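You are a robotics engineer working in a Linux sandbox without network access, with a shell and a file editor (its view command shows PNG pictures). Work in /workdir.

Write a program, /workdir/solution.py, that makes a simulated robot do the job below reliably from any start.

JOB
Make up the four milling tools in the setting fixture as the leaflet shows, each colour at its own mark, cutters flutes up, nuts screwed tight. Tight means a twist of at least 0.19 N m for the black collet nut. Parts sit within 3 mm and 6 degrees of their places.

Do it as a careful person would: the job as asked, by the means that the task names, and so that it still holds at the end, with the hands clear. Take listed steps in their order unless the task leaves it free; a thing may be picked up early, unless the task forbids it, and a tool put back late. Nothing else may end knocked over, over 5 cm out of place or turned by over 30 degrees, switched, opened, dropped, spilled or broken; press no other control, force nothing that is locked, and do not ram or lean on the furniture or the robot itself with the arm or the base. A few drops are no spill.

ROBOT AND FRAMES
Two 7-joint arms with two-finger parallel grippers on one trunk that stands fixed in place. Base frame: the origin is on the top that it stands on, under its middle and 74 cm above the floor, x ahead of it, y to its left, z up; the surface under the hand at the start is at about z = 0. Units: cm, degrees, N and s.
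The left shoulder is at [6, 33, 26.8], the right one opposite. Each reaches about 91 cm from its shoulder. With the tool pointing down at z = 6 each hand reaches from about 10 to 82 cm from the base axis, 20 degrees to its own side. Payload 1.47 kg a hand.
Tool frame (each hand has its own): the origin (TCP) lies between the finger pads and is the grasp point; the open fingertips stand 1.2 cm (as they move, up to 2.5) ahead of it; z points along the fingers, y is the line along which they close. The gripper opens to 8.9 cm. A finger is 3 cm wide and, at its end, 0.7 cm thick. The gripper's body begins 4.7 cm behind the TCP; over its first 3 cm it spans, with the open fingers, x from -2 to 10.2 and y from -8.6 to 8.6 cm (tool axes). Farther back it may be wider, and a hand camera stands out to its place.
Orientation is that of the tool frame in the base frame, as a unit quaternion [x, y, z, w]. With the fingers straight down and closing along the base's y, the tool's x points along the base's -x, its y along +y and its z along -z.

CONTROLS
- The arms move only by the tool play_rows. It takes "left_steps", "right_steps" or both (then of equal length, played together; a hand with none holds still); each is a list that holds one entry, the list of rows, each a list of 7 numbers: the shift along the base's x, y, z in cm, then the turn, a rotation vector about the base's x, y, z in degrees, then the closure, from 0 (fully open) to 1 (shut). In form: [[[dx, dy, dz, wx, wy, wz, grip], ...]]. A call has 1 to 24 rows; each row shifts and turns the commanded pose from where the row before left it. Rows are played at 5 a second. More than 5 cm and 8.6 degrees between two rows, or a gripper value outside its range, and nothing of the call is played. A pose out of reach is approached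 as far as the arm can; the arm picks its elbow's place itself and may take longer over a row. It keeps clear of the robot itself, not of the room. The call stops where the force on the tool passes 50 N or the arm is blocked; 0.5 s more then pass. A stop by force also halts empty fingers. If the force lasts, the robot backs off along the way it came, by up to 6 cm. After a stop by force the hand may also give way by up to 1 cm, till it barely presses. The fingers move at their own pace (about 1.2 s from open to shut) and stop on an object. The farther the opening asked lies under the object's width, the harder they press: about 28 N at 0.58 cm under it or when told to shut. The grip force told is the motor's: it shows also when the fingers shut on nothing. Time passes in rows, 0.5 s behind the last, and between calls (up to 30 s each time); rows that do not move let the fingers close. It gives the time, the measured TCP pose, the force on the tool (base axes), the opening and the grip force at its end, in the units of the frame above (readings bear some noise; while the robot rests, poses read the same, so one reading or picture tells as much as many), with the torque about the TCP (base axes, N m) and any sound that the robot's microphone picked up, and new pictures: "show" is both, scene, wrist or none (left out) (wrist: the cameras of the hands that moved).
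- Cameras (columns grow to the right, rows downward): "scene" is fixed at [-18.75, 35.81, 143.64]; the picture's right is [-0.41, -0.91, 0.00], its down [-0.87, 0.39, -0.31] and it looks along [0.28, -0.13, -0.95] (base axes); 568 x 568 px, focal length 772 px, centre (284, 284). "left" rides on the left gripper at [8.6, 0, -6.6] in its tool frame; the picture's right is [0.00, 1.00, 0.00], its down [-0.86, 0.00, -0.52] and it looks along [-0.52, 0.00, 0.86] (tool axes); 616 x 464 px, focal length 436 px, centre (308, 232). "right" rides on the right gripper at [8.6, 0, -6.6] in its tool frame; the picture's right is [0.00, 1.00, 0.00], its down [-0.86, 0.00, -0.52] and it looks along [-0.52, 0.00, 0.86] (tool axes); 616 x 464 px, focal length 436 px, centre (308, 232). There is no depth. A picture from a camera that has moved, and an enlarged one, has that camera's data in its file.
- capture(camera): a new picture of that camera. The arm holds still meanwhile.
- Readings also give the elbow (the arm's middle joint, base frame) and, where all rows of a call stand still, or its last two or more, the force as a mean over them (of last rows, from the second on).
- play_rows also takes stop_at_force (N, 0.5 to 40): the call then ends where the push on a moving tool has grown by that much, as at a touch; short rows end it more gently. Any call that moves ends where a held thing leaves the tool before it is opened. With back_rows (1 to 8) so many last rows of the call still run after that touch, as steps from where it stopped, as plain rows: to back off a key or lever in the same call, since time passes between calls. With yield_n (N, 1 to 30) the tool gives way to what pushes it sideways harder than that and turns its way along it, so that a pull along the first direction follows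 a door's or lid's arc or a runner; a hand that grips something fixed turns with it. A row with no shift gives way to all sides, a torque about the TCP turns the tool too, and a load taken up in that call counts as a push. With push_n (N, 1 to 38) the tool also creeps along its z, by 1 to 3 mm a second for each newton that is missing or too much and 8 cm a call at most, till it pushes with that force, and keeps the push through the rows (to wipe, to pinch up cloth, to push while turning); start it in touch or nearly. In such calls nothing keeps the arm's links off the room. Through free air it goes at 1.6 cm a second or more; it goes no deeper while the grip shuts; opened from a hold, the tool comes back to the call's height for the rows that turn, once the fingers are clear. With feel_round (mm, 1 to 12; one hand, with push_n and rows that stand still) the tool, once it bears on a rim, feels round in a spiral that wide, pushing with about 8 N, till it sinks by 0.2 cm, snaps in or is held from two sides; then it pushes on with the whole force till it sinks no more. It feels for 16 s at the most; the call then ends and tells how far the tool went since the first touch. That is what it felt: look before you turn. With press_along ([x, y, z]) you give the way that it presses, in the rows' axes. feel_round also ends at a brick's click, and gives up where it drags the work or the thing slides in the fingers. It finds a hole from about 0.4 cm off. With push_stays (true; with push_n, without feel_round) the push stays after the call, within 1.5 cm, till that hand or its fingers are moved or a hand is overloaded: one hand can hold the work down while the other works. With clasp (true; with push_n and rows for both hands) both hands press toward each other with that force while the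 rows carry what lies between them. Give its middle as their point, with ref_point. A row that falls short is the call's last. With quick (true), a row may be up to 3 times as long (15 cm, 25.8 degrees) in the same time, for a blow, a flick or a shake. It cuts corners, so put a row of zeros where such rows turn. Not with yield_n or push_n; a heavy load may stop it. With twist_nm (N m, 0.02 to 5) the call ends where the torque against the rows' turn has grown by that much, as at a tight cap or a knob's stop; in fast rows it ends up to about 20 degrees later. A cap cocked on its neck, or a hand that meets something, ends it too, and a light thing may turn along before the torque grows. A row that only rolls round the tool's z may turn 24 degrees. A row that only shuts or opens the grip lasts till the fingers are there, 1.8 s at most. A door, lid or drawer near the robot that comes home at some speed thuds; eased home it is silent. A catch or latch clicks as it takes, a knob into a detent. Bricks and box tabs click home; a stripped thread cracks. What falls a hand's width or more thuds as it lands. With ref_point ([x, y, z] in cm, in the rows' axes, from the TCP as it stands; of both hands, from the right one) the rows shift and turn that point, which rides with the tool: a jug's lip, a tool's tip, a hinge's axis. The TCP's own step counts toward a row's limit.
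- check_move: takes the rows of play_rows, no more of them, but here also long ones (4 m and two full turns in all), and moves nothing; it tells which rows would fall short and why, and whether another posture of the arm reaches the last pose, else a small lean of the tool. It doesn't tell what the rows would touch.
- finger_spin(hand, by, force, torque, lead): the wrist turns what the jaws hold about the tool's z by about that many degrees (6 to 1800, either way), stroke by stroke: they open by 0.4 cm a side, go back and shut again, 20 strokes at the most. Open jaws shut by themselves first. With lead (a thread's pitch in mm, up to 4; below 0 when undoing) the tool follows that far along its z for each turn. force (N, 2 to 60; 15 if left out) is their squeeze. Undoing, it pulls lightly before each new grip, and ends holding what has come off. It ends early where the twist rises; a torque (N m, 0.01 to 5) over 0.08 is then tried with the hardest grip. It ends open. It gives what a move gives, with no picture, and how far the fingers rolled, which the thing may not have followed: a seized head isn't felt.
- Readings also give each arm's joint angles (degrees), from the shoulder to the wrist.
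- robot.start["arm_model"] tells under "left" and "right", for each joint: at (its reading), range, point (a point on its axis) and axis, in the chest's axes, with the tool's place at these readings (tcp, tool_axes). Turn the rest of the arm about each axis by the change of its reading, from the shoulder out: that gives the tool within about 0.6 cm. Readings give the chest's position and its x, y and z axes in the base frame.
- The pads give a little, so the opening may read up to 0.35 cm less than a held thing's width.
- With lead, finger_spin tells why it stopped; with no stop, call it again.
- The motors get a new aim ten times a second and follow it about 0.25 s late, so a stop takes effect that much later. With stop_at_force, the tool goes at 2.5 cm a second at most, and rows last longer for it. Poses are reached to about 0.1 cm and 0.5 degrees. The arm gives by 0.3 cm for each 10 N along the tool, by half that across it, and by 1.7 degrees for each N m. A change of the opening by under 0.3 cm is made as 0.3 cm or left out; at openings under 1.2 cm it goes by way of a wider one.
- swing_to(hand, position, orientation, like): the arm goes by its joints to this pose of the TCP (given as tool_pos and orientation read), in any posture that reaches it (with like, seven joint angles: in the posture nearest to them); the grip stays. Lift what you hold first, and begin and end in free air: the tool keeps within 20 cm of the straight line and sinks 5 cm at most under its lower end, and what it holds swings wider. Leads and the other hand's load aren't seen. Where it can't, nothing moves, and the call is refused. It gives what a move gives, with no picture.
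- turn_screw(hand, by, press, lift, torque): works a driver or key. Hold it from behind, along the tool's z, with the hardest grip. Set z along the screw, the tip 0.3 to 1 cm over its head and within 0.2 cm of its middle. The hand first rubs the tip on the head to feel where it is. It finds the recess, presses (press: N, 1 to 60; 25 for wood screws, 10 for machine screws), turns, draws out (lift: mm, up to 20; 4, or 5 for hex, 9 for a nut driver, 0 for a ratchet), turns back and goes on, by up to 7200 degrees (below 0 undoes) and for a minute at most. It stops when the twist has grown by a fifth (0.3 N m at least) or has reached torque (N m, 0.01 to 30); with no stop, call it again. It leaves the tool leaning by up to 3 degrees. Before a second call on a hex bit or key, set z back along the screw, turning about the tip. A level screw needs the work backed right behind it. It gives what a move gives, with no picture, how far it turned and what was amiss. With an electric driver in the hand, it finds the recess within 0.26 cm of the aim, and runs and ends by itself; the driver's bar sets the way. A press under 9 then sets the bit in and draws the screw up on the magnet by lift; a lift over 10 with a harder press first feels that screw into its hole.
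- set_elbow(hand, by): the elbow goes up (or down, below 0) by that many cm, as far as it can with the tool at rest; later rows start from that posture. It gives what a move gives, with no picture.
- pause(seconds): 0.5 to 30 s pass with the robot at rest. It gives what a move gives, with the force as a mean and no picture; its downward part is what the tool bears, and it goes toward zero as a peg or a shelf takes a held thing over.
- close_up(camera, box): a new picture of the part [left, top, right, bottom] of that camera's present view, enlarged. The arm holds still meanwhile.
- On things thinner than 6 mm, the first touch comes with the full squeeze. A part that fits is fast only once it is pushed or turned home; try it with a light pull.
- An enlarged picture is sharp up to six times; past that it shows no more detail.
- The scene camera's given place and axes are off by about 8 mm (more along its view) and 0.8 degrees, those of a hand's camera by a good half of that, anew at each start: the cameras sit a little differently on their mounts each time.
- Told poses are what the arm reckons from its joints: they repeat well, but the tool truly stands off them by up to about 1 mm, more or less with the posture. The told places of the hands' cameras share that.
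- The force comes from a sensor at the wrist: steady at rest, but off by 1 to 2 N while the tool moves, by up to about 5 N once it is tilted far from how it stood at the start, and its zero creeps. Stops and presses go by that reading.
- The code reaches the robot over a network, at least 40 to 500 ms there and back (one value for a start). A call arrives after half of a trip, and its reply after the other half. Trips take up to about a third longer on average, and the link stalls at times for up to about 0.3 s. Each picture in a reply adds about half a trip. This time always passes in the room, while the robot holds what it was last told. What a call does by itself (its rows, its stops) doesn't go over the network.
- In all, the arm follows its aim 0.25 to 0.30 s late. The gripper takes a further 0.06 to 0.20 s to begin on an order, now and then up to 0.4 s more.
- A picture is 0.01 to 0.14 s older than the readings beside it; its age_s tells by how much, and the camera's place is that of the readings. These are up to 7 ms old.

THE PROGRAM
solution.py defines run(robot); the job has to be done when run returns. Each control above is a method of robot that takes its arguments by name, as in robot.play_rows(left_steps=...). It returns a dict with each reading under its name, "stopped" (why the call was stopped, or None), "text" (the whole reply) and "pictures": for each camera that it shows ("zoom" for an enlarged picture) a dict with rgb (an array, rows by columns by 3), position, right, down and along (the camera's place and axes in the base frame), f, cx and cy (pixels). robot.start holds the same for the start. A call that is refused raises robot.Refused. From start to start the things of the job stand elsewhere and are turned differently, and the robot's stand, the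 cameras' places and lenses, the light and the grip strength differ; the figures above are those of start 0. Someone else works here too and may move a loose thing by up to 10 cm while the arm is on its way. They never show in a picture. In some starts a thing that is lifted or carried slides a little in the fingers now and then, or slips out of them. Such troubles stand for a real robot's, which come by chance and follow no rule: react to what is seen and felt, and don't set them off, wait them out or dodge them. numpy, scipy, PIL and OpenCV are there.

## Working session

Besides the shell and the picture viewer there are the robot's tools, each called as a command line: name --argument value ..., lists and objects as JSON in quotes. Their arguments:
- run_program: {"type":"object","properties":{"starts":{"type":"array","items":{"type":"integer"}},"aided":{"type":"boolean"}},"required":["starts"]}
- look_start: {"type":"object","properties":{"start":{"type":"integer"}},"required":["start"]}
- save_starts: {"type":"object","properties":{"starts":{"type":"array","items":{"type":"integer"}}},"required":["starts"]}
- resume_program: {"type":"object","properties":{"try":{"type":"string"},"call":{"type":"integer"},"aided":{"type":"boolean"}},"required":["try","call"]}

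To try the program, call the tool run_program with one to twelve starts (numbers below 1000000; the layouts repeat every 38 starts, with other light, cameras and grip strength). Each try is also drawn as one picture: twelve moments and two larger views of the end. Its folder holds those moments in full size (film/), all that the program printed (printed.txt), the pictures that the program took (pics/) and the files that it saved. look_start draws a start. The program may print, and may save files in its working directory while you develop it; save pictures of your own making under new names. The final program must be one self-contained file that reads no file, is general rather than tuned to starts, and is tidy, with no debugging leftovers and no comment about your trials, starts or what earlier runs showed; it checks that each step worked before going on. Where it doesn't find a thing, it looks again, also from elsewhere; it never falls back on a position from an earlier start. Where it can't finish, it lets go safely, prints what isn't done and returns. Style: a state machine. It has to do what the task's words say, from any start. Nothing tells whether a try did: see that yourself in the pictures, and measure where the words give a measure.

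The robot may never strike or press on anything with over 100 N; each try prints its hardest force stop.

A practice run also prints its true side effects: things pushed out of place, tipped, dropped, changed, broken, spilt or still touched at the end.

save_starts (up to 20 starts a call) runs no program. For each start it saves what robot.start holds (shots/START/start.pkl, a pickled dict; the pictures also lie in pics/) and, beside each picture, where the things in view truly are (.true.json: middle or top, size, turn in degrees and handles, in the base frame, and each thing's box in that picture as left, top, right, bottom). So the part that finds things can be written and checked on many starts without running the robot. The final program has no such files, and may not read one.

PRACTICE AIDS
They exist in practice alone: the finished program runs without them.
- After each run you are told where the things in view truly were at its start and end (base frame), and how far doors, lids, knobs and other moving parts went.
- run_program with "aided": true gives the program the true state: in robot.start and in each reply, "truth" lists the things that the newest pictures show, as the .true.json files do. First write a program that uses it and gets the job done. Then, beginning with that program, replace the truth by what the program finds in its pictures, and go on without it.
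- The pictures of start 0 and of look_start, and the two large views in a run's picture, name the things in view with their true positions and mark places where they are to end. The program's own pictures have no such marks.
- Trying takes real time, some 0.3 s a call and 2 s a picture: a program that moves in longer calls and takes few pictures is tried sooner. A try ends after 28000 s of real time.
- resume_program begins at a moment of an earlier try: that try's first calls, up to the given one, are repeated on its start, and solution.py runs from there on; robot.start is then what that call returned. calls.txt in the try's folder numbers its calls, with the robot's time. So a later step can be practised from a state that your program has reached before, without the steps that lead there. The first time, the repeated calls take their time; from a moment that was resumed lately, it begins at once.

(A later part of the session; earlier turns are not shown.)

```bash
cd /workdir && cat src/40_bench.py src/50_stock.py
```

```text
# ---------------------------------------------------------------- fixture and leaflet

PLATE_TOP, PLATE_THICKNESS, STATION_PITCH, HOLE_RADIUS = 7.8, 1.2, 9.0, 1.64
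PLATE = ((-5.0, 4.0), (-18.5, 18.5))
SUPPORTS = ((17.3, PLATE_TOP), (18.5, PLATE_TOP), (19.8, 1.1), (21.0, 0.6))     # y and height along a leg and its foot
MARK = ((-4.78, -3.02), (-2.98, 2.98))
SHEET_WIDTH, SHEET_RUN, SHEET_HEIGHT, LEAFLET_DEPTH = 42.0, 18.4, 26.3, 19.3


@dataclass(frozen=True, eq=False)
class Frame:
    """A place and a heading on the bench."""
    origin: np.ndarray
    yaw: float

    def to_base(self, points):
        return np.asarray(points, float) @ turn([0, 0, self.yaw]).T + self.origin

    def to_local(self, points):
        return (np.asarray(points, float) - self.origin) @ turn([0, 0, self.yaw])

    def changed(self, x):
        return replace(self, origin=self.origin + x[:3], yaw=self.yaw + x[3])


def rectangle(xs, ys, z):
    """Points and tangents along the sides of a level rectangle."""
    sides = [([x, y, z], [0, 1, 0]) for x in xs for y in np.arange(ys[0] + 0.3, ys[1] - 0.2, 0.6)]
    sides += [([x, y, z], [1, 0, 0]) for y in ys for x in np.arange(xs[0] + 0.25, xs[1] - 0.2, 0.3)]
    return np.array(sides, float).transpose(1, 0, 2)


def slab(xs, ys):
    """Points all over a level rectangle, closest along its sides."""
    return np.vstack([rectangle(xs, ys, 0.0)[0], box_points(xs, ys, (0, 0), 1.8)[::2]])


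class Fixture(Frame):
    """Its origin is amid the four holes on the plate; y runs from blue to red, x away from the marks."""

    @staticmethod
    def offset(colour):
        return np.array([0.0, (1.5 - COLOURS.index(colour)) * STATION_PITCH, 0.0])

    @classmethod
    def mark_offset(cls, colour):
        return cls.offset(colour) + [np.mean(MARK[0]), 0, 0]

    def hole(self, colour):
        return self.to_base(self.offset(colour))

    def edges(self, view, reach, parts=()):
        """The edges of plate, holes and marks in a view, where no part hides them."""
        spokes = direction(np.concatenate([np.arange(-48, 49, 6.0), np.arange(132, 229, 6.0)]))
        rims = [np.array([self.offset(c) + HOLE_RADIUS * spokes, np.cross(UP, spokes)]) for c in COLOURS]
        groups = {"pale": np.concatenate([rectangle(*PLATE, 0.0), *rims], axis=1)}
        for colour in COLOURS:
            groups[colour] = rectangle(*MARK, 0.04)
            groups[colour][0] += self.offset(colour)
        found = []
        for name, (points, tangents) in groups.items():
            points, drawn = self.to_base(points), view.blank()
            if name in COLOURS:
                view.fill(drawn, points, 1)
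            seen = view.read("free", points) > 0
            for part in parts:
                seen &= ~part.hides(points, view.eye)
            if seen.any():
                tangents = tangents[seen] @ turn([0, 0, self.yaw]).T
                found.append(Edges(view, points[seen], tangents, drawn, view.mask(name), reach))
        return found


def find_marks(view):
    """The fixture and the pixels of its marks, if the view shows two or more of them whole."""
    marks = []
    for colour in COLOURS:
        mask = cv2.morphologyEx(view.mask(colour), cv2.MORPH_CLOSE, np.ones((7, 7)))
        for contour in cv2.findContours(mask, cv2.RETR_EXTERNAL, cv2.CHAIN_APPROX_SIMPLE)[0]:
            if cv2.contourArea(contour) > 100:
                flat = np.array([view.on_level(p + 0.5, PLATE_TOP)[:2] for p in cv2.convexHull(contour)[:, 0]])
                centre, sides, _ = cv2.minAreaRect(flat.astype(np.float32))
                if abs(max(sides) - 5.9) < 0.55 and abs(min(sides) - 1.7) < 0.45:
                    marks.append((colour, np.append(centre, PLATE_TOP)))
    best = None, {}
    for (colour_a, a), (colour_b, b) in combinations(marks, 2):
        if colour_a != colour_b:
            yaw = heading(a - b) - 90
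            fixture = Fixture(a - turn([0, 0, yaw]) @ Fixture.mark_offset(colour_a), yaw)
            fitting = {colour: view.project(place) for colour, place in marks
                       if flat_distance(place, fixture.to_base(Fixture.mark_offset(colour))) < 1.3}
            if len(fitting) > max(len(best[1]), 1):
                best = fixture, fitting
    return best


def calibrate(camera, views, fixture):
    """Fits the camera's mount and the fixture's pose to views of the empty fixture.

    Gives the fixture as this arm reckons it, and the share of its edges that fit.
    """
    spread = np.array([0.6, 0.6, 0.6, 0.7, 0.7, 0.7, 3.0, 3.0, 0.001, 5.0])
    fixture = replace(fixture, origin=np.append(fixture.origin[:2], PLATE_TOP))

    def placed(x):
        for view in views:
            view.remount(x[:6])
        return fixture.changed(x[6:])

    def mark_misses(x):
        guess = placed(x)
        return np.ravel([view.project(guess.to_base(Fixture.mark_offset(colour))) - pixel
                         for view, colour, pixel in marks])

    def edge_misses(x):
        guess = placed(x)
        return np.concatenate([e.misses(guess.to_base(local)) for e, local in edges])

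    marks = [(view, colour, pixel) for view in views for colour, pixel in find_marks(view)[1].items()]
    x = solve(mark_misses, np.zeros(10), spread, 12.0)
    for reach in (10, 6, 3, 3, 2, 1.5):
        guess = placed(x)
        edges = [(e, guess.to_local(e.points)) for view in views for e in guess.edges(view, reach)]
        x = solve(edge_misses, x, spread, reach / 3)
    share = (abs(edge_misses(x)) < 1.0).sum() / max(sum(e.expected for e, _ in edges), 200)
    camera.mount, fixture = x[:6], placed(x)
    camera.gains = plate_balance(views, fixture)
    for view in views:
        view.refresh()
    return fixture, share


def plate_balance(views, fixture):
    """The colour gains that make the bare plate grey."""
    spots = fixture.to_base(box_points((2.2, 3.3), (-17, 17), (0, 0), 1.0))
    colours = np.vstack([sample(view.rgb, view.project(spots)[None])[0][view.read("free", spots) > 0] for view in views])
    colours = colours[(colours.max(axis=1) < 235) & (colours.min(axis=1) > 40)].astype(np.float32)
    if len(colours) < 20:
        return np.ones(3, np.float32)
    return np.clip(np.median(colours.mean(axis=1, keepdims=True) / colours, axis=0), 0.85, 1.15)


def leaflet_contrast(views, origins, yaw, gap):
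    """For each origin, how clearly the views show the border of the leaflet, looking that gap to either side of it."""
    slope = unit(np.array([SHEET_RUN, 0, SHEET_HEIGHT]))
    half, length = SHEET_WIDTH / 2, np.hypot(SHEET_RUN, SHEET_HEIGHT)
    border = [(np.array([0, y, 0]), slope) for y in np.linspace(2 - half, half - 2, 16)]
    border += [(slope * up + [0, side * half, 0], np.array([0, -side, 0]))
               for side in (-1, 1) for up in np.linspace(2, length - 2, 9)]
    border, inward = np.array(border).transpose(1, 0, 2)
    inner, outer = (origins[..., None, :] + Frame(np.zeros(3), yaw).to_base(border + way * gap * inward) for way in (1, -1))
    return sum((view.read("pale", inner) * (view.read("free", outer) - view.read("pale", outer))
                - 0.5 * view.read("brown", inner)).mean(axis=-1) for view in views)


def find_leaflet(views, fixture, known=None):
    """The leaflet, which faces the fixture from behind: origin amid its front edge, x toward its back.

    A known pose of it stands unless the views show it clearly elsewhere.
    """
    places = fixture.to_base([(x, y, -PLATE_TOP) for x in np.arange(3, 36, 1.5) for y in np.arange(-24, 25, 2.0)])
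    scores = {yaw: leaflet_contrast(views, places, yaw, 1.6) for yaw in fixture.yaw + np.arange(-24, 25, 4.0)}
    yaw = max(scores, key=lambda key: scores[key].max())
    x = np.append(places[scores[yaw].argmax()][:2], yaw)
    for gap in (1.0, 0.4):
        x, score = climb(lambda x: leaflet_contrast(views, x * [1, 1, 0], x[2], gap), x, (gap, gap, 2 * gap), 2)
    print(" leaflet", x.round(1), round(score, 2), known and round(leaflet_contrast(views, known.origin, known.yaw, 1.0), 2))  # DEV
    if known and score < max(leaflet_contrast(views, known.origin, known.yaw, 1.0), 0) + 0.4:
        return known
    return Frame(x * [1, 1, 0], x[2])


# ---------------------------------------------------------------- what stands on the bench

ARM_BASES = np.array([[6.0, 33.0, 0.0], [6.0, -33.0, 0.0]])
POLE = np.zeros(3)
SURE = {"holder": 0.35, "collet": 0.35, "cutter": 0.15, "nut": 0.45}
RACK_MARGIN = {"holder": 4.0, "collet": 2.5, "cutter": 2.5}


def circle(centre, radius, z):
    count = int(4 * radius) + 6
    return np.array([centre[0], centre[1], z]) + radius * direction(np.arange(count) * 360 / count)


def rack_top(parts):
    """Points over the stand or block that holds these parts."""
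    feet = np.array([part.foot[:2] for part in parts], np.float32)
    apart = np.linalg.norm(feet[:, None] - feet, axis=2)
    centre, sides, yaw = cv2.minAreaRect(feet[apart[apart.sum(axis=1).argmin()] < 14])
    x, y = np.array(sides) / 2 + RACK_MARGIN[parts[0].kind]
    return Frame(np.append(centre, parts[0].shape.rack), yaw).to_base(slab((-x, x), (-y, y)))


class Bench:
    """What is believed to stand where."""

    def __init__(self):
        self.fixture = self.leaflet = None
        self.loose = []     # parts that wait for their turn
        self.fitted = {}    # (kind, station's colour) -> part
        self.racks = []     # clouds of points for the stand and the blocks

    def feet(self):
        return [circle(base, 6.5, 2.0) for base in ARM_BASES] + [circle(POLE, 5.2, 4.0)]

    def plate(self):
        points = np.vstack([slab(*PLATE), rectangle(*PLATE, -PLATE_THICKNESS)[0]])
        return [self.fixture.to_base(points)] if self.fixture else []

    def supports(self):
        points = np.array([(x, y, z - PLATE_TOP) for x in np.linspace(*PLATE[0], 10) for y, z in SUPPORTS])
        return [self.fixture.to_base(points * [1, side, 1]) for side in (-1, 1) if self.fixture]

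    def sheet(self, berth=0.0):
        if not self.leaflet:
            return []
        half = SHEET_WIDTH / 2 + berth
        points = box_points((-berth, LEAFLET_DEPTH + berth), (-half, half), (0, 0), 1.8)[::2]
        points[:, 2] = np.minimum((points[:, 0] + berth) / SHEET_RUN, 1) * SHEET_HEIGHT
        return [self.leaflet.to_base(points)]

    def parts(self):
        return [*self.loose, *self.fitted.values()]

    def solids(self, but=(), berth=0.0):
        """The obstacles that leave no room under them."""
        parts = [part.cloud for part in self.loose if part not in but]
        return np.vstack(self.feet() + self.supports() + self.sheet(berth) + self.racks + parts)

    def obstacles(self, but=(), berth=0.0):
        parts = [part.cloud for part in self.fitted.values() if part not in but]
        return np.vstack([self.solids(but, berth), *self.plate(), *parts])

    def stack(self, colour):
        return [self.fitted[kind, colour] for kind in KINDS if (kind, colour) in self.fitted]

    def open_ground(self, place):
        """Whether a loose part could be there."""
        if not (-12 < place[0] < 80 and abs(place[1]) < 88) or flat_distance(place, POLE) < 5.5:
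            return False
        x, y, _ = self.leaflet.to_local(place)
        under_leaflet = 1 < x < SHEET_RUN and abs(y) < SHEET_WIDTH / 2 - 1
        return not under_leaflet and all(flat_distance(place, base) > 6.5 for base in ARM_BASES)

    def open_spots(self, but):
        """A few places round the fixture that are farthest from everything, each with that distance."""
        places = self.fixture.to_base(box_points((-18, 15), (-44, 44), (-PLATE_TOP, -PLATE_TOP), 3.0)[::2])
        obstacles, spots = self.obstacles(but).T, []
        rooms = np.array([flat_distance(obstacles, place).min() for place in places])
        for i in np.argsort(-rooms):
            if all(flat_distance(places[i], place) > 11 for place, _ in spots):
                spots.append((places[i], rooms[i]))
        return spots[:6]

    def take_stock(self, views, kind):
        """Finds the parts of a kind that stand ready."""
        bodies = self.feet() + self.plate() + self.supports() + self.sheet() + [part.cloud for part in self.loose]
        views, parts = [view.without(bodies) for view in views], []
        for colour, count in [("black", len(COLOURS))] if kind == "nut" else [(colour, 1) for colour in COLOURS]:
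            parts += [part for score, part in find_stored(views, kind, colour, self.open_ground)[:count] if score > SURE[kind]]
        self.loose += [find_slot(views, part) if kind == "holder" else part for part in parts]
        if parts and kind in RACK_MARGIN:
            self.racks.append(rack_top(parts))

    def unexplained(self, views):
        """The views without the leaflet, the marks and the paint of the known parts."""
        marks = self.fixture.to_base(box_points((PLATE[0][0], MARK[0][1] + 0.2), PLATE[1], (0, 0)))
        return [view.without([marks, *self.sheet(), *self.feet()], self.parts()) for view in views]

    def traces(self, views, kind, colour):
        """Where the views show signs of such a part that is not accounted for, as (strength, point)."""
        views = self.unexplained(views)
        if kind == "nut":
            views = [view.without(self.plate() + [part.cloud for part in self.fitted.values()]) for view in views]
        return [(support, point) for support, point in sightings(views, kind, colour)
                if support > 1.4 and self.open_ground(point)
                and (kind != "nut" or evidence(views, upright(kind, colour, point, point[2] - 1.3, 0.0), 1.0)[0] > SURE[kind])]

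    def add_if_shown(self, views, part):
        """Adds the part if the views bear it out and it is no other one; tells whether it did."""
        scores = sorted((likeness(view, part)[0] for view in views), reverse=True)
        print(" examine", part, part.at(part.shape.length / 2).round(2), round(part.tilt), np.round(scores, 2))  # DEV
        shown = scores[1] > 0.5 and scores[(len(views) - 1) // 2] > 0.3 and part.cloud[:, 2].min() > -0.5
        if shown and all(np.linalg.norm(part.middle - other.middle) > 0.8 for other in self.parts()):
            self.add(find_slot(views, part) if part.kind == "holder" and part.standing else part)
            return True
        return False

    def add(self, part):
        """Takes note of a part that has been found, and of what it stands in or lies on."""
        points, pinch = self.obstacles(but=self.loose), part.at(part.shape.holds[0])
        under = points[(flat_distance(points.T, pinch) < 1.7) & (points[:, 2] < pinch[2] - 0.2)]
        floor = under[:, 2].max(initial=0.0)
        if part.standing and abs(part.foot[2] - part.shape.stored) < 0.25:
            floor = max(floor, part.shape.rack)
        self.loose.append(replace(part, floor=floor))

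    def way_out(self, part, room=0.5):
        """The shift that brings a part on the bench out from under the plate, with that much room."""
        x, y, z = self.fixture.to_local(part.cloud).T
        (front, back), (_, end) = PLATE
        if not ((x > front - room) & (x < back + room) & (abs(y) < end)).any() or z.max() > 0:
            return np.zeros(3)
        return direction(self.fixture.yaw) * min(front - room - x.max(), back + room - x.min(), key=abs)

    def forget(self, part):
        self.loose = [other for other in self.loose if other is not part]
```

```bash
cd /workdir && cat src/60_arm.py src/70_plan.py
```

```text
# ---------------------------------------------------------------- the arms

HIGH = 38.0             # a height of the TCP that clears everything on the bench
TRAVEL_GAP = 2.2
INNER_LANE = 22.0       # a short cut comes no nearer to the arm's own base
BERTH = 3.0             # how much wider the way round the light leaflet is
UPPER_ARM, FOREARM, FOREARM_KINK = 29.77, 35.12, 12.75
WRIST_BACK, WRIST_ASIDE = 24.7, 7.6
WRIST_NEAREST, WRIST_FARTHEST, MOST_ROLL = 15.5, 63.3, 158.0
PARKED_JOINTS = np.array([-60.0, -18, 0, 110, 0, 88, -30])
FLIPPED_JOINTS = np.array([60.0, -50, -25, 140, 160, -85, -125])    # at an azimuth and a roll of 0
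FLIP_HEIGHT = 34.0
STILL = [0.0] * 6


def least_width(part):
    """Fingers that close farther than this do not hold the part."""
    return 0.4 * part.shape.width


def guarded_points(opening):
    """Points of the hand, and how far the robot keeps each of them from the column under either shoulder."""
    points = [(0, side * y, z) for y, z in ((0.45 + opening / 2, 2.6), (3.3 + 0.35 * opening, -4.2)) for side in (-1, 1)]
    return np.array(points + [(8.9, 0, -9.4), (0, 0, -21)]), np.array([8.2, 8.2, 9.7, 9.7, 8.7, 15.5])


class Link:
    """The robot and its latest readings."""

    def __init__(self, robot):
        self.robot, self.latest = robot, robot.start


class Arm:
    """One arm. Its roll is the yaw of the tool counted from the direction in which the arm reaches out.

    To get down beside its own base it flips: the wrist is then on the far side of the hand.
    """

    def __init__(self, link, name):
        self.link, self.name, self.side = link, name, 1 if name == "left" else -1
        self.base = ARM_BASES[::self.side][0]
        self.shoulder = self.base + link.latest["chest position"][2] * UP
        self.posts = np.vstack([circle(base, 6.3, 99) for base in ARM_BASES] + [circle(POLE, 3.0, 99)])
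        self.camera, self.opening, self.flipped = Camera(), FULL_OPENING, False
        self.fixture = None     # the fixture as this arm reckons it
        self.held = None        # the part in the fingers, in the tool frame

    def reading(self, name):
        return np.array(self.link.latest[f"{self.name}_{name}"], float)

    @property
    def pose(self):
        return Pose(self.reading("tool_pos"), Rotation.from_quat(self.reading("orientation")).as_matrix())

    @property
    def width(self):
        return float(self.reading("width"))

    @property
    def stopped(self):
        return self.link.latest["stopped"]

    def azimuth(self, place):
        return heading(place - self.base)

    def polar(self, pose=None):
        """Radius, azimuth, height, roll, pitch and bank of a pose; by default of the present one."""
        roll = 0.0
        if pose is None:
            joints = self.reading("joint angles")
            pose, roll = self.pose, self.side * joints[6]
        (yaw, pitch, bank), azimuth = attitude(pose.axes), self.azimuth(pose.position)
        return np.array([flat_distance(pose.position, self.base), azimuth, pose.position[2],
                         roll + wrap(yaw - azimuth - roll), pitch, bank])

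    def from_polar(self, radius, azimuth, height, roll, *tilts):
        return Pose(self.base + radius * direction(azimuth) + height * UP, tool_axes(azimuth + roll, *tilts))

    def posture(self, pose):
        """With the elbow on top: the wrist's place, and the roll of forearm and hand."""
        fingers = pose.axes[:, 2]
        back = pose.position - WRIST_BACK * fingers
        forearm = direction(self.azimuth(back))
        for _ in range(3):
            aside = unit(forearm - (forearm @ fingers) * fingers)
            reach = back - WRIST_ASIDE * aside - self.shoulder
            stretch, outward = np.sqrt(reach @ reach), unit(reach * [1, 1, 0])
            cosine = (stretch ** 2 + FOREARM ** 2 - UPPER_ARM ** 2) / (2 * stretch * FOREARM)
            slope = np.arcsin(reach[2] / stretch) - np.arccos(min(cosine, 1)) - np.radians(FOREARM_KINK)
            forearm = np.cos(slope) * outward + np.sin(slope) * UP
        bent, under = unit(fingers - (fingers @ forearm) * forearm), np.sin(slope) * outward - np.cos(slope) * UP
        return self.shoulder + reach, *np.degrees(np.arccos(np.clip([bent @ under, aside @ pose.axes[:, 0]], -1, 1)))

    def strain(self, pose, opening, flipped=False):
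        """A cost that grows toward the limits of the joints and the robot's own body, and is infinite beyond them."""
        wrist, *rolls = self.posture(pose)
        stretch = np.linalg.norm(wrist - self.shoulder)
        points, berths = guarded_points(opening)
        offsets = pose.position + points @ pose.axes.T - ARM_BASES[::self.side, None]
        offsets[..., 2] = np.maximum(offsets[..., 2] - self.shoulder[2], 0)
        own, other = (np.linalg.norm(offsets, axis=2) - berths).min(axis=1)
        if flipped:
            return 4 + max(2 - 2 * own, 0) ** 2 if own > 0 and stretch < WRIST_NEAREST + 4 else np.inf
        spare = min(stretch - WRIST_NEAREST, WRIST_FARTHEST - stretch, 2 * own)
        if min(spare, other) < 0 or max(rolls) > MOST_ROLL:
            return np.inf
        reach = wrist - self.base
        along = np.clip((POLE - self.base)[:2] @ reach[:2] / (reach[:2] @ reach[:2]), 0, 1)
        crowding = max(11 - flat_distance(self.base + along * reach, POLE), 0) ** 2 / 2 + 2 * max(5 - other, 0)
        return max(2 - spare, 0) ** 2 + 1.5 * (max(rolls) / MOST_ROLL) ** 6 + crowding

    def cost(self, pose, opening, obstacles, overhangs=(), flipped=False):
        """The strain of a pose together with a cost for each part of the hand that comes close to something."""
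        strain, boxes = self.strain(pose, opening, flipped), hand_boxes(opening)
        if strain == np.inf:
            return strain
        gaps = clearances(pose, boxes, np.vstack([obstacles, self.posts]))
        if len(overhangs):
            gaps = np.minimum(gaps, passing_gaps(pose, boxes, overhangs) - 0.1)
        liked = np.where(np.arange(len(gaps)) < len(finger_boxes(opening)), 1.2, 3.0)
        return np.inf if gaps.min() < 0.05 else strain + 1.4 * liked @ np.maximum(1 - gaps / liked, 0) ** 3

    def gap(self, pose, obstacles, held):
        """How far the hand stays from the obstacles, and a held part too, even if it swings down."""
        if not held:
            return clearances(pose, hand_boxes(FULL_OPENING), obstacles).min()
        boxes = hand_boxes(held.shape.width) + [tuple(zip(held.cloud.min(axis=0), held.cloud.max(axis=0)))]
        side, reach = (-held.shape.radius, held.shape.radius), abs((held.cloud - PINCH) @ held.axis).max()
        hanging = clearances(Pose(pose.position + pose.axes @ PINCH, np.eye(3)), [(side, side, (-reach, 0))], obstacles)
        return min(*clearances(pose, boxes, obstacles), *hanging)

    def route(self, goal, obstacles, start=None, held=None):
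        """Poses that lead up, straight or round the shoulder over the obstacles, and down toward the goal as far as is clear."""
        def clear_height(pose, z):
            while self.gap(pose.no_lower_than(z), obstacles, held) < TRAVEL_GAP:
                z += 0.5
            return z

        first, last, routes = self.polar(start), self.polar(goal), []
        radius, azimuth, height, roll, *tilts = last - first
        arc = np.radians(abs(azimuth)) * max(first[0], last[0])
        count = int(max(np.linalg.norm([radius, height, arc]) / 4.2, np.linalg.norm([azimuth + roll, *tilts]) / 8.2)) + 2
        straight = -arc * np.radians(abs(azimuth)) / 8
        for bow in (straight, 0.0, -0.24 * arc):
            polars = np.linspace(first, last, count)
            radii = polars[:, 0]
            radii[:] = np.maximum(radii + bow * np.sin(np.linspace(0, np.pi, count)), np.minimum(radii, INNER_LANE))
            way, floor = [self.from_polar(*polar) for polar in polars], min(first[2], last[2])
            for pose in way:
                floor = clear_height(pose, floor)
            way = [pose.no_lower_than(floor) for pose in way]
            trouble = max(min(self.cost(pose, FULL_OPENING, obstacles[:0]), 50) for pose in way)
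            routes.append((floor + 0.3 * abs(bow - straight) + trouble, way[int(floor <= first[2]):count - int(floor <= last[2])]))
        return min(routes, key=lambda pair: pair[0])[1] + [goal.no_lower_than(clear_height(goal, last[2]))]

    def within_reach(self, pose):
        """The pose, drawn in as far as keeps the elbow from being stretched through."""
        reach = self.posture(pose)[0] - self.shoulder
        return pose.moved(-unit(reach) * max(np.linalg.norm(reach) - WRIST_FARTHEST - 0.3, 0))

    def steps(self, poses):
        """Shift and turn from each pose to the next, beginning at the present one."""
        return [np.concatenate([b.position - a.position, turn_vector(b.axes @ a.axes.T)])
                for a, b in zip([self.pose, *poses], poses)]

    def arguments(self, rows):
        closure = 1 - self.opening / FULL_OPENING
        return {f"{self.name}_steps": [[[*map(float, row), float(closure)] for row in rows]]}

    def can_follow(self, poses):
        try:
            return "fall short" not in self.link.robot.check_move(**self.arguments(self.steps(poses)))["text"]
        except self.link.robot.Refused:
            return False

    def play(self, rows, look=False, **options):
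        """Plays the rows till one is stopped. With look it gives a view from where they end."""
        rows = list(rows) + [STILL] * (2 if look else 0)
        while rows:
            now, rows = rows[:24], rows[24:]
            show = "wrist" if look and not rows else "none"
            self.link.latest = self.link.robot.play_rows(**self.arguments(now), show=show, **options)
            if self.stopped:
                return None
        if look:
            return View(self.link.latest["pictures"][self.name], self.camera, self.reading("tool_pos"), self.width)
        return None

    def follow(self, poses, stride=4.8, **options):
        rows = []
        for step in self.steps([self.within_reach(pose) for pose in poses]):
            count = int(max(np.linalg.norm(step[:3]) / stride, np.linalg.norm(step[3:]) / 8.5)) + 1
            rows += [step / count] * count
        return self.play(rows, **options)

    def go(self, *poses, **options):
        """Follows the poses and makes sure of the arrival, with the held part."""
        view = self.follow(poses, **options)
        reason = self.stopped
        self.check_hold()
        if self.held and reason and "left the tool" in reason:      # it has only settled between the fingers
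            passed = np.argmin([np.linalg.norm(pose.position - self.pose.position) for pose in poses])
            return self.go(*poses[passed:], **options)
        if reason:
            raise Trouble(reason)
        miss = self.steps(poses[-1:])[0]
        if np.linalg.norm(miss[:3]) > 0.7 or np.linalg.norm(miss[3:]) > 3:
            raise OutOfReach(f"the {self.name} hand did not get there")
        return view

    def travel(self, goal, obstacles, look=False):
        """Goes to the goal over the obstacles, and feels its way down where they are near."""
        way = self.route(goal, obstacles, held=self.held)
        if way[-1].position[2] < goal.position[2] + 0.6:
            return self.go(*way[:-1], goal, look=look)
        self.go(*way)
        return self.go(goal, stride=0.5, stop_at_force=6, look=look)

    def check_hold(self):
        if self.held and self.stopped:
            self.play([STILL] * 2)
        if self.held and self.width < least_width(self.held):
            part, self.held = self.held, None
            raise PartLost(f"the {part} has left the fingers")

    def grip(self, opening):
        self.opening = opening
        self.play([STILL])
        if self.stopped:
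            self.play([STILL] * 5)

    def roll_by(self, angle, pace=23.5, **options):
        """Turns the upright tool about its own axis; gives the angle through which it went."""
        count, before = int(abs(angle) / pace) + 1, self.polar()[3]
        self.play([[0, 0, 0, 0, 0, angle / count]] * count, **options)
        return self.polar()[3] - before

    def swing(self, pose, joints):
        self.link.latest = self.link.robot.swing_to(hand=self.name, position=pose.position.tolist(), like=joints.tolist(),
                                                    orientation=Rotation.from_matrix(pose.axes).as_quat().tolist())

    def flip(self, pose):
        """Flips on the way from where it is parked to high over the pose; tells whether it could."""
        _, azimuth, _, roll, *_ = self.polar(pose)
        with suppress(self.link.robot.Refused):
            self.swing(pose.no_lower_than(FLIP_HEIGHT), wrap(FLIPPED_JOINTS + self.side * np.r_[-azimuth, np.zeros(5), roll]))
            self.flipped = True
        return self.flipped

    @property
    def twisted(self):
        """Whether the elbow has left its place over the arm."""
        return self.flipped or abs(self.reading("joint angles")[2]) > 35

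    def park(self, obstacles):
        """Goes out of the way, and there back into its usual posture."""
        pose = self.from_polar(38.0, 60.0 * self.side, HIGH, -30.0 * self.side)
        if self.flipped:
            self.follow([self.pose.no_lower_than(FLIP_HEIGHT)], stride=2.0)
        else:
            self.travel(pose, obstacles)
        if self.twisted:
            self.go(self.pose.no_lower_than(FLIP_HEIGHT - 6))
            self.swing(pose, PARKED_JOINTS)
            self.flipped = False

    def cloud(self):
        """Points well round the hand, the forearm and the upper arm."""
        joints = self.pose.position, self.pose.position - WRIST_BACK * self.pose.axes[:, 2], self.reading("elbow"), self.shoulder
        return np.vstack([circle(point, 11.0, point[2] + 11) for a, b in zip(joints, joints[1:]) for point in np.linspace(a, b, 6)])


def vantage(target, distance, yaw, pitch=0.0):
    """The pose from which the hand's camera looks at the target."""
    axes = tool_axes(yaw, pitch)
    return Pose(target - axes @ (CAMERA_PLACE + distance * CAMERA_AXES[:, 2]), axes)


# ---------------------------------------------------------------- planning a transfer

THREAD_DEPTH, THREAD_PITCH = 0.45, 0.15
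YAWS, BANKS = np.arange(0.0, 360.0, 15.0), (0, -14, 14, -25, 25)
HOVER = 2.0             # of a held part's foot over the entry


@dataclass(frozen=True, eq=False)
class Grip:
    """The ends of the pads on a part, at the height hold along it."""
    part: Part
    hold: float
    yaw: float
    pitch: float = 0.0
    bank: float = 0.0
    offset: float = 0.0     # of the part from the middle of the pads, toward the camera's side
    aslant: bool = False    # whether the hand comes along its fingers, as it has to under the plate, or else from above
    flipped: bool = False   # whether the arm flips for it

    @cached_property
    def axes(self):
        return tool_axes(self.yaw, self.pitch, self.bank)

    @cached_property
    def skew(self):
        """The angle between the part and the pads; at 90 degrees it is gripped by its ends."""
        return 0.0 if self.part.standing else abs(angle_between(self.part.axis, self.axes[:, 1]) - 90)

    @property
    def endwise(self):
        return self.skew > 50

    def width_at(self, skew):
        shape, (cosine, sine, _) = self.part.shape, direction(min(skew, 89.0))
        across = 2 * shape.radius_at(self.hold + np.array([-0.6, 0, 0.6])).max()
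        along = min(2 * max(self.hold, shape.length - self.hold), (3 + across * sine) / cosine)
        return across * cosine + along * sine

    @cached_property
    def width(self):
        """Of the part where the fingers first meet it."""
        return self.width_at(self.skew)

    @cached_property
    def shut(self):
        """The opening once they hold it."""
        return self.part.shape.length if self.skew > 80 else self.width_at(0.0)

    @property
    def opening(self):
        return min(self.width + (1.2 if self.part.standing else 0.6 + self.width / 10), FULL_OPENING)

    @cached_property
    def depth(self):
        """How far the pads reach past the part's middle; its floor limits that."""
        bank = np.radians(abs(self.bank))
        room = self.part.at(self.hold)[2] - self.part.floor - 0.08 - (self.opening / 2 + 0.7) * np.sin(bank)
        return min(0.55 if self.part.standing else 1.3, room / np.cos(bank))

    @property
    def bite(self):
        """The depth where the pads meet the part; one that lies askew may get wedged under a sloping edge of theirs."""
        skew, pitch, slope = np.radians([self.skew, self.pitch, wrap(self.pitch, 90)])
        wedged = self.skew < 83 and np.sin(skew) > max(0.6 * abs(np.tan(slope)), 0.12)
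        return self.depth - wedged * 2.5 * abs(np.sin(pitch)) - fingertip_lead(self.shut) + fingertip_lead(self.width)

    @cached_property
    def secure(self):
        return abs(self.pitch) < 95 and self.width < FULL_OPENING - 0.7 and self.bite >= 0.1 + 0.1 * self.part.shape.width

    @cached_property
    def pose(self):
        lead, pitch = fingertip_lead(self.shut), np.radians(self.pitch)
        aside = self.offset * max(np.cos(2 * pitch), 0) - np.clip(1.4 * pitch, -0.5, 0.5)
        down, pinch = np.array([-np.sin(pitch), 0, np.cos(pitch)]), np.array([np.clip(aside, -1, 1), 0, lead - 1])
        pinch += down * (abs(down) @ [1.5, 0, lead] - down @ pinch - self.depth)
        return Pose(self.part.at(self.hold) - self.axes @ pinch, self.axes)

    @property
    def over(self):
        """The pose with the fingertips well over the part."""
        if self.aslant:
            return self.pose.moved(-RUN_IN * self.axes[:, 2])
        return self.pose.raised(self.part.cloud[:, 2].max() - self.part.at(self.hold)[2] + self.depth + 2.8)

    @cached_property
    def held(self):
        """The part in the tool frame; unless it is gripped by its ends, the pads set it square."""
        part = self.pose.to_tool(replace(self.part, floor=0.0))
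        if self.endwise:
            return part
        return part.moved(0.0, turn_onto(part.axis, part.axis * [1, 0, 1]), part.at(self.hold))


def lean(part, yaw):
    """The angle by which a part's top leans toward yaw."""
    return np.degrees(np.arctan2(part.axis @ direction(yaw), part.axis[2]))


def lift_out(part):
    """How far a part is lifted to be free of what it stands in."""
    return max(part.floor - part.cloud[:, 2].min(), 0) + 1.0


def seat(fixture, kind, colour):
    """The part of that kind as it stands when it has been put in at that colour's station."""
    part = upright(kind, "black" if kind == "nut" else colour, fixture.hole(colour), shape_of(kind, colour).seated, PLATE_TOP)
    return replace(part, slot=direction(fixture.yaw + 90)) if kind == "holder" else part


def plunge(seated):
    """How far the hand goes down from hovering to seating."""
    return seated.shape.entry + HOVER - seated.foot[2]


def bring(axes, held, goal):
    """The pose, turned much as the given axes are, in which the held part lies as the goal does."""
    pose = Pose(np.zeros(3), axes)
    part = pose.to_base(held)
    rotation = turn_onto(part.axis, goal.axis)
    if goal.slot is not None and part.slot is not None:
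        twist = wrap(heading(goal.slot) - heading(rotation @ part.slot), 180)
        rotation = turn(UP * twist * (abs(twist) < 20)) @ rotation
    return pose.moved(goal.foot - part.foot, rotation, part.foot)


@dataclass(frozen=True, eq=False)
class Plan:
    """Which arm takes a part in which grip, and the axes of its hand where it puts it."""
    cost: float
    arm: Arm
    grip: Grip
    put: np.ndarray
    stopover: Part = None   # the part as it is laid on the bench, if it needs a new grip to get to its station

    def kinship(self, other):
        """How much the two plans have in common, from 0 to 5."""
        alike = [turn_angle(self.grip.axes, other.grip.axes) < 32, turn_angle(self.put, other.put) < 32]
        return (self.arm is other.arm and self.grip.flipped == other.grip.flipped) * (1 + 2 * sum(alike))

    def hover(self, held, goal):
        return bring(self.put, held, goal).raised(3.0 if self.stopover else plunge(goal))


class Planner:
    """Finds the ways to take a part to its station."""

    def __init__(self, arms, bench, part, colour):
        self.arms, self.bench, self.part = arms, bench, part
        self.seats = {arm: seat(arm.fixture, part.kind, colour) for arm in arms}
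        self.obstacles, self.round_seat = (bench.obstacles(but) for but in ([part], [part, *bench.stack(colour)]))
        self.solids, self.way_out, self.by_plate = bench.solids([part]), bench.way_out(part), bench.way_out(part, 3.5).any()
        self.square_grips, self.onward = cache(self.square_grips), cache(self.onward)

    def tightness(self, arm, grip):
        """The cost of getting the hand to the grip, and away with the part."""
        shifts = [0.0, self.way_out] if grip.part is self.part and self.way_out.any() else [0.0]
        checks = [(grip.pose, self.round_seat if grip.part is self.seats[arm] else self.obstacles)]
        if grip.aslant:
            checks = [(grip.pose, self.solids, self.obstacles), (grip.over, self.obstacles)]
        cost = 0.0
        for shift, (pose, *things) in product(shifts, checks):
            if cost < np.inf:
                cost += arm.cost(pose.moved(shift), grip.opening, *things, flipped=grip.flipped)
        return cost

    def rated(self, arm, grips):
        """Those of the grips that the arm can take, as (cost, grip), the best first."""
        found = []
        if flat_distance(self.part.middle, arm.base) < 24:
            grips = grips + [replace(grip, flipped=True) for grip in grips if grip.part is self.part]
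        for grip in (grip for grip in grips if grip.secure):
            cost = self.tightness(arm, grip)
            if cost == np.inf and grip.part is self.part and self.by_plate:
                grip = replace(grip, aslant=True)
                cost = self.tightness(arm, grip)
            if cost < np.inf and clearances(grip.pose, body_boxes(grip.opening)[1:], grip.part.cloud).min() > 0.3:
                cost += abs(grip.pitch) / 20 + abs(grip.bank) / 8
                cost += 0 if grip.flipped else arm.strain(grip.pose.raised(8.0), grip.opening) / 2
                found += [(cost, grip)] if cost < np.inf else []
        return sorted(found, key=lambda pair: pair[0])

    def square_grips(self, arm, part, slant):
        """The rated grips that close squarely across the part, with that angle between the fingers and its axis."""
        if abs(part.axis[2]) < 0.978:
            yaws, banks = heading(part.axis) + np.array([0.0, 180.0]), BANKS if part is self.part else BANKS[:1]
        else:
            yaws, banks = YAWS + (0.0 if part.slot is None else heading(part.slot)), BANKS[:1]
        hold = part.shape.hold if part.standing else part.shape.holds[0]
        return self.rated(arm, [Grip(part, hold, yaw, wrap(slant - lean(part, yaw)), bank) for yaw in yaws for bank in banks])

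    def pair_up(self, arm, takes, puts):
        """For each grip at the start, the plan with the best grip at the station."""
        def extra(take, put):
            first, last = (wrap(grip.yaw - arm.azimuth(grip.part.foot)) for grip in (take, put))
            if take.part.slot is None:
                return abs(first - last) / 300
            to_slot, to_key = (wrap(grip.yaw - heading(grip.part.slot), 180) for grip in (take, put))
            return abs(first - last) / 300 + abs(to_slot) / 60 + 8 * (abs(wrap(to_slot - to_key, 180)) > 1)

        return [min((Plan(cost + more + extra(take, put), arm, take, put.axes) for more, put in puts),
                    key=lambda plan: plan.cost) for cost, take in takes if puts]

    def direct(self, part):
        """Plans from that pose of the part to its station, with ever more slant till there are enough good ones."""
        found = []
        for slant, arm in product(sorted(range(-90, 91, 10), key=abs), self.arms):
            if part.standing and sum(plan.cost < abs(slant) / 10 for plan in found) > 5:
                break
            takes = self.square_grips(arm, part, slant)
            found += takes and self.pair_up(arm, takes, self.square_grips(arm, self.seats[arm], slant))
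        return found

    def onward(self, place, tilt, yaw):
        """The least cost of the way to the station from that pose on the bench."""
        axis = turn(tilt * direction(yaw + 90)) @ UP
        laid = on_bench(Part(self.part.kind, self.part.colour, place - axis * self.part.shape.length / 2, axis))
        return min((plan.cost for plan in self.direct(laid)), default=np.inf)

    def loose_grips(self, thorough):
        """Grips from all sides that will do for moving the part."""
        part = self.part
        holds = [part.shape.hold] if part.standing else part.shape.holds
        yaws, pitches, banks, offsets = YAWS, range(-30, 61, 10), BANKS, [0]
        if thorough:
            yaws, pitches, banks, offsets = np.arange(0, 360, 7.5), range(-45, 61, 5), (*BANKS, -7, 7), (0, -1, 1)
        if part.standing and part.floor > part.foot[2] + 0.3:
            banks = [0]
        grips = (Grip(part, *choice) for choice in product(holds, yaws + heading(part.axis), pitches, banks, offsets))
        if thorough and part.standing and part.kind == "nut":       # as high as can be, so that the knuckles clear the plate
            grips = (replace(grip, hold=2.2 - part.shape.radius * np.radians(abs(grip.bank))) for grip in grips)
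        return [grip for grip in grips if grip.secure]

    def stopovers(self, thorough):
        """Plans that lay the part on the open bench, so that it can go on to its station from there."""
        part, grips, found = self.part, self.loose_grips(thorough), []
        spots = [(place, room - part.shape.length / 2) for place, room in self.bench.open_spots([part])]
        for arm in self.arms:
            for (cost, grip, pitch), (place, room), yaw in product(self.shortlist(arm, grips), spots, YAWS[::2]):
                put = tool_axes(yaw, pitch, grip.bank * grip.endwise)
                laid = Pose(place, put).to_base(grip.held)
                laid = on_bench(replace(laid, foot=place - laid.axis * part.shape.length / 2, slot=None))
                cost += arm.cost(bring(put, grip.held, laid).raised(1.0), grip.opening, self.obstacles)
                if cost < np.inf and room > 2.0:
                    rest = (0, 0) if laid.standing else (90, round(heading(laid.axis) / 30) * 30)
                    found.append(Plan(cost + self.onward(tuple(place), *rest) + 1 + 10 / room, arm, grip, put, laid))
        return [plan for plan in found if plan.cost < np.inf]

    def shortlist(self, arm, grips):
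        """The best few of the grips that differ from each other, as (cost, grip, pitch at which the part is let go)."""
        ways = [(cost + self.awkwardness(grip) + abs(pitch) / 20, grip, pitch)
                for cost, grip in self.rated(arm, grips) for pitch in self.resting_pitches(grip)]
        kept = []
        for cost, grip, pitch in sorted(ways, key=lambda way: way[0]):
            if len(kept) < 10 and all(turn_angle(grip.axes, other.axes) > 9 or grip.flipped != other.flipped for _, other, _ in kept):
                kept.append((cost, grip, pitch))
        return kept

    def awkwardness(self, grip):
        """A cost for a grip that is askew, or off the middle of the part or of the pads."""
        askew = 4 * np.sin(np.radians(2 * grip.skew)) + grip.skew / 60
        return askew + abs(grip.hold - self.part.shape.balance) * 0.7 + abs(grip.offset)

    def resting_pitches(self, grip):
        """The pitches of the hand at which the part, let go on the bench, stays upright or comes to lie on its side."""
        part, now = self.part, lean(self.part, grip.yaw)
        if part.tilt < 50:
            leans = [0] if part.kind in ("collet", "nut") else [-70, 70]
        else:
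            leans = [now] if part.tilt < 125 else [-110, 110]
        return [pitch for pitch in wrap(grip.pitch + now - np.array(leans)) if -41 < pitch < 61]

    def way_there(self, plan):
        """A few poses along the way to the grip, for the robot to check."""
        return [*thinned(plan.arm.route(plan.grip.over, self.bench.obstacles(berth=BERTH))), plan.grip.over, plan.grip.pose]

    def way_across(self, plan, start):
        """The same for the way on which the part is carried."""
        held, goal = plan.grip.held, plan.stopover or self.seats[plan.arm]
        way = plan.arm.route(plan.hover(held, goal), self.bench.obstacles([self.part], BERTH), start, held)
        return [*thinned(way), bring(plan.put, held, goal)]


def thinned(poses):
    return [poses[i] for i in sorted({*np.linspace(0, max(len(poses) - 2, 0), 9).astype(int), len(poses) - 1})]


def free_sweep(arm, bench, colour):
    """The cost and the widest range of roll in which this arm can turn the nut of that station."""
    nut = seat(arm.fixture, "nut", colour)
    obstacles, rolls = bench.obstacles(but=bench.stack(colour)), np.arange(-140.0, 141.0, 10.0)
    poses = [Grip(nut, nut.shape.hold, arm.azimuth(nut.foot) + roll).pose.raised(-THREAD_DEPTH) for roll in rolls]
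    boxes, tall = hand_boxes(nut.shape.width + 1), np.vstack([arm.posts, *bench.sheet()])
    free = [clearances(pose, boxes, obstacles).min() > 0.4 and clearances(pose, boxes, tall).min() > 2.5 for pose in poses]
    spans = [(low, high) for low, high in combinations(range(len(rolls)), 2) if all(free[low:high + 1])]
    low, high = max(spans, key=lambda span: span[1] - span[0], default=(0, 0))
    middle = poses[(low + high) // 2]
    strain = sum(arm.strain(middle.raised(by), nut.shape.width) for by in (0.0, 8.0))
    return strain + (30 / (high - low) if high - low > 5 else np.inf), rolls[low], rolls[high]
```

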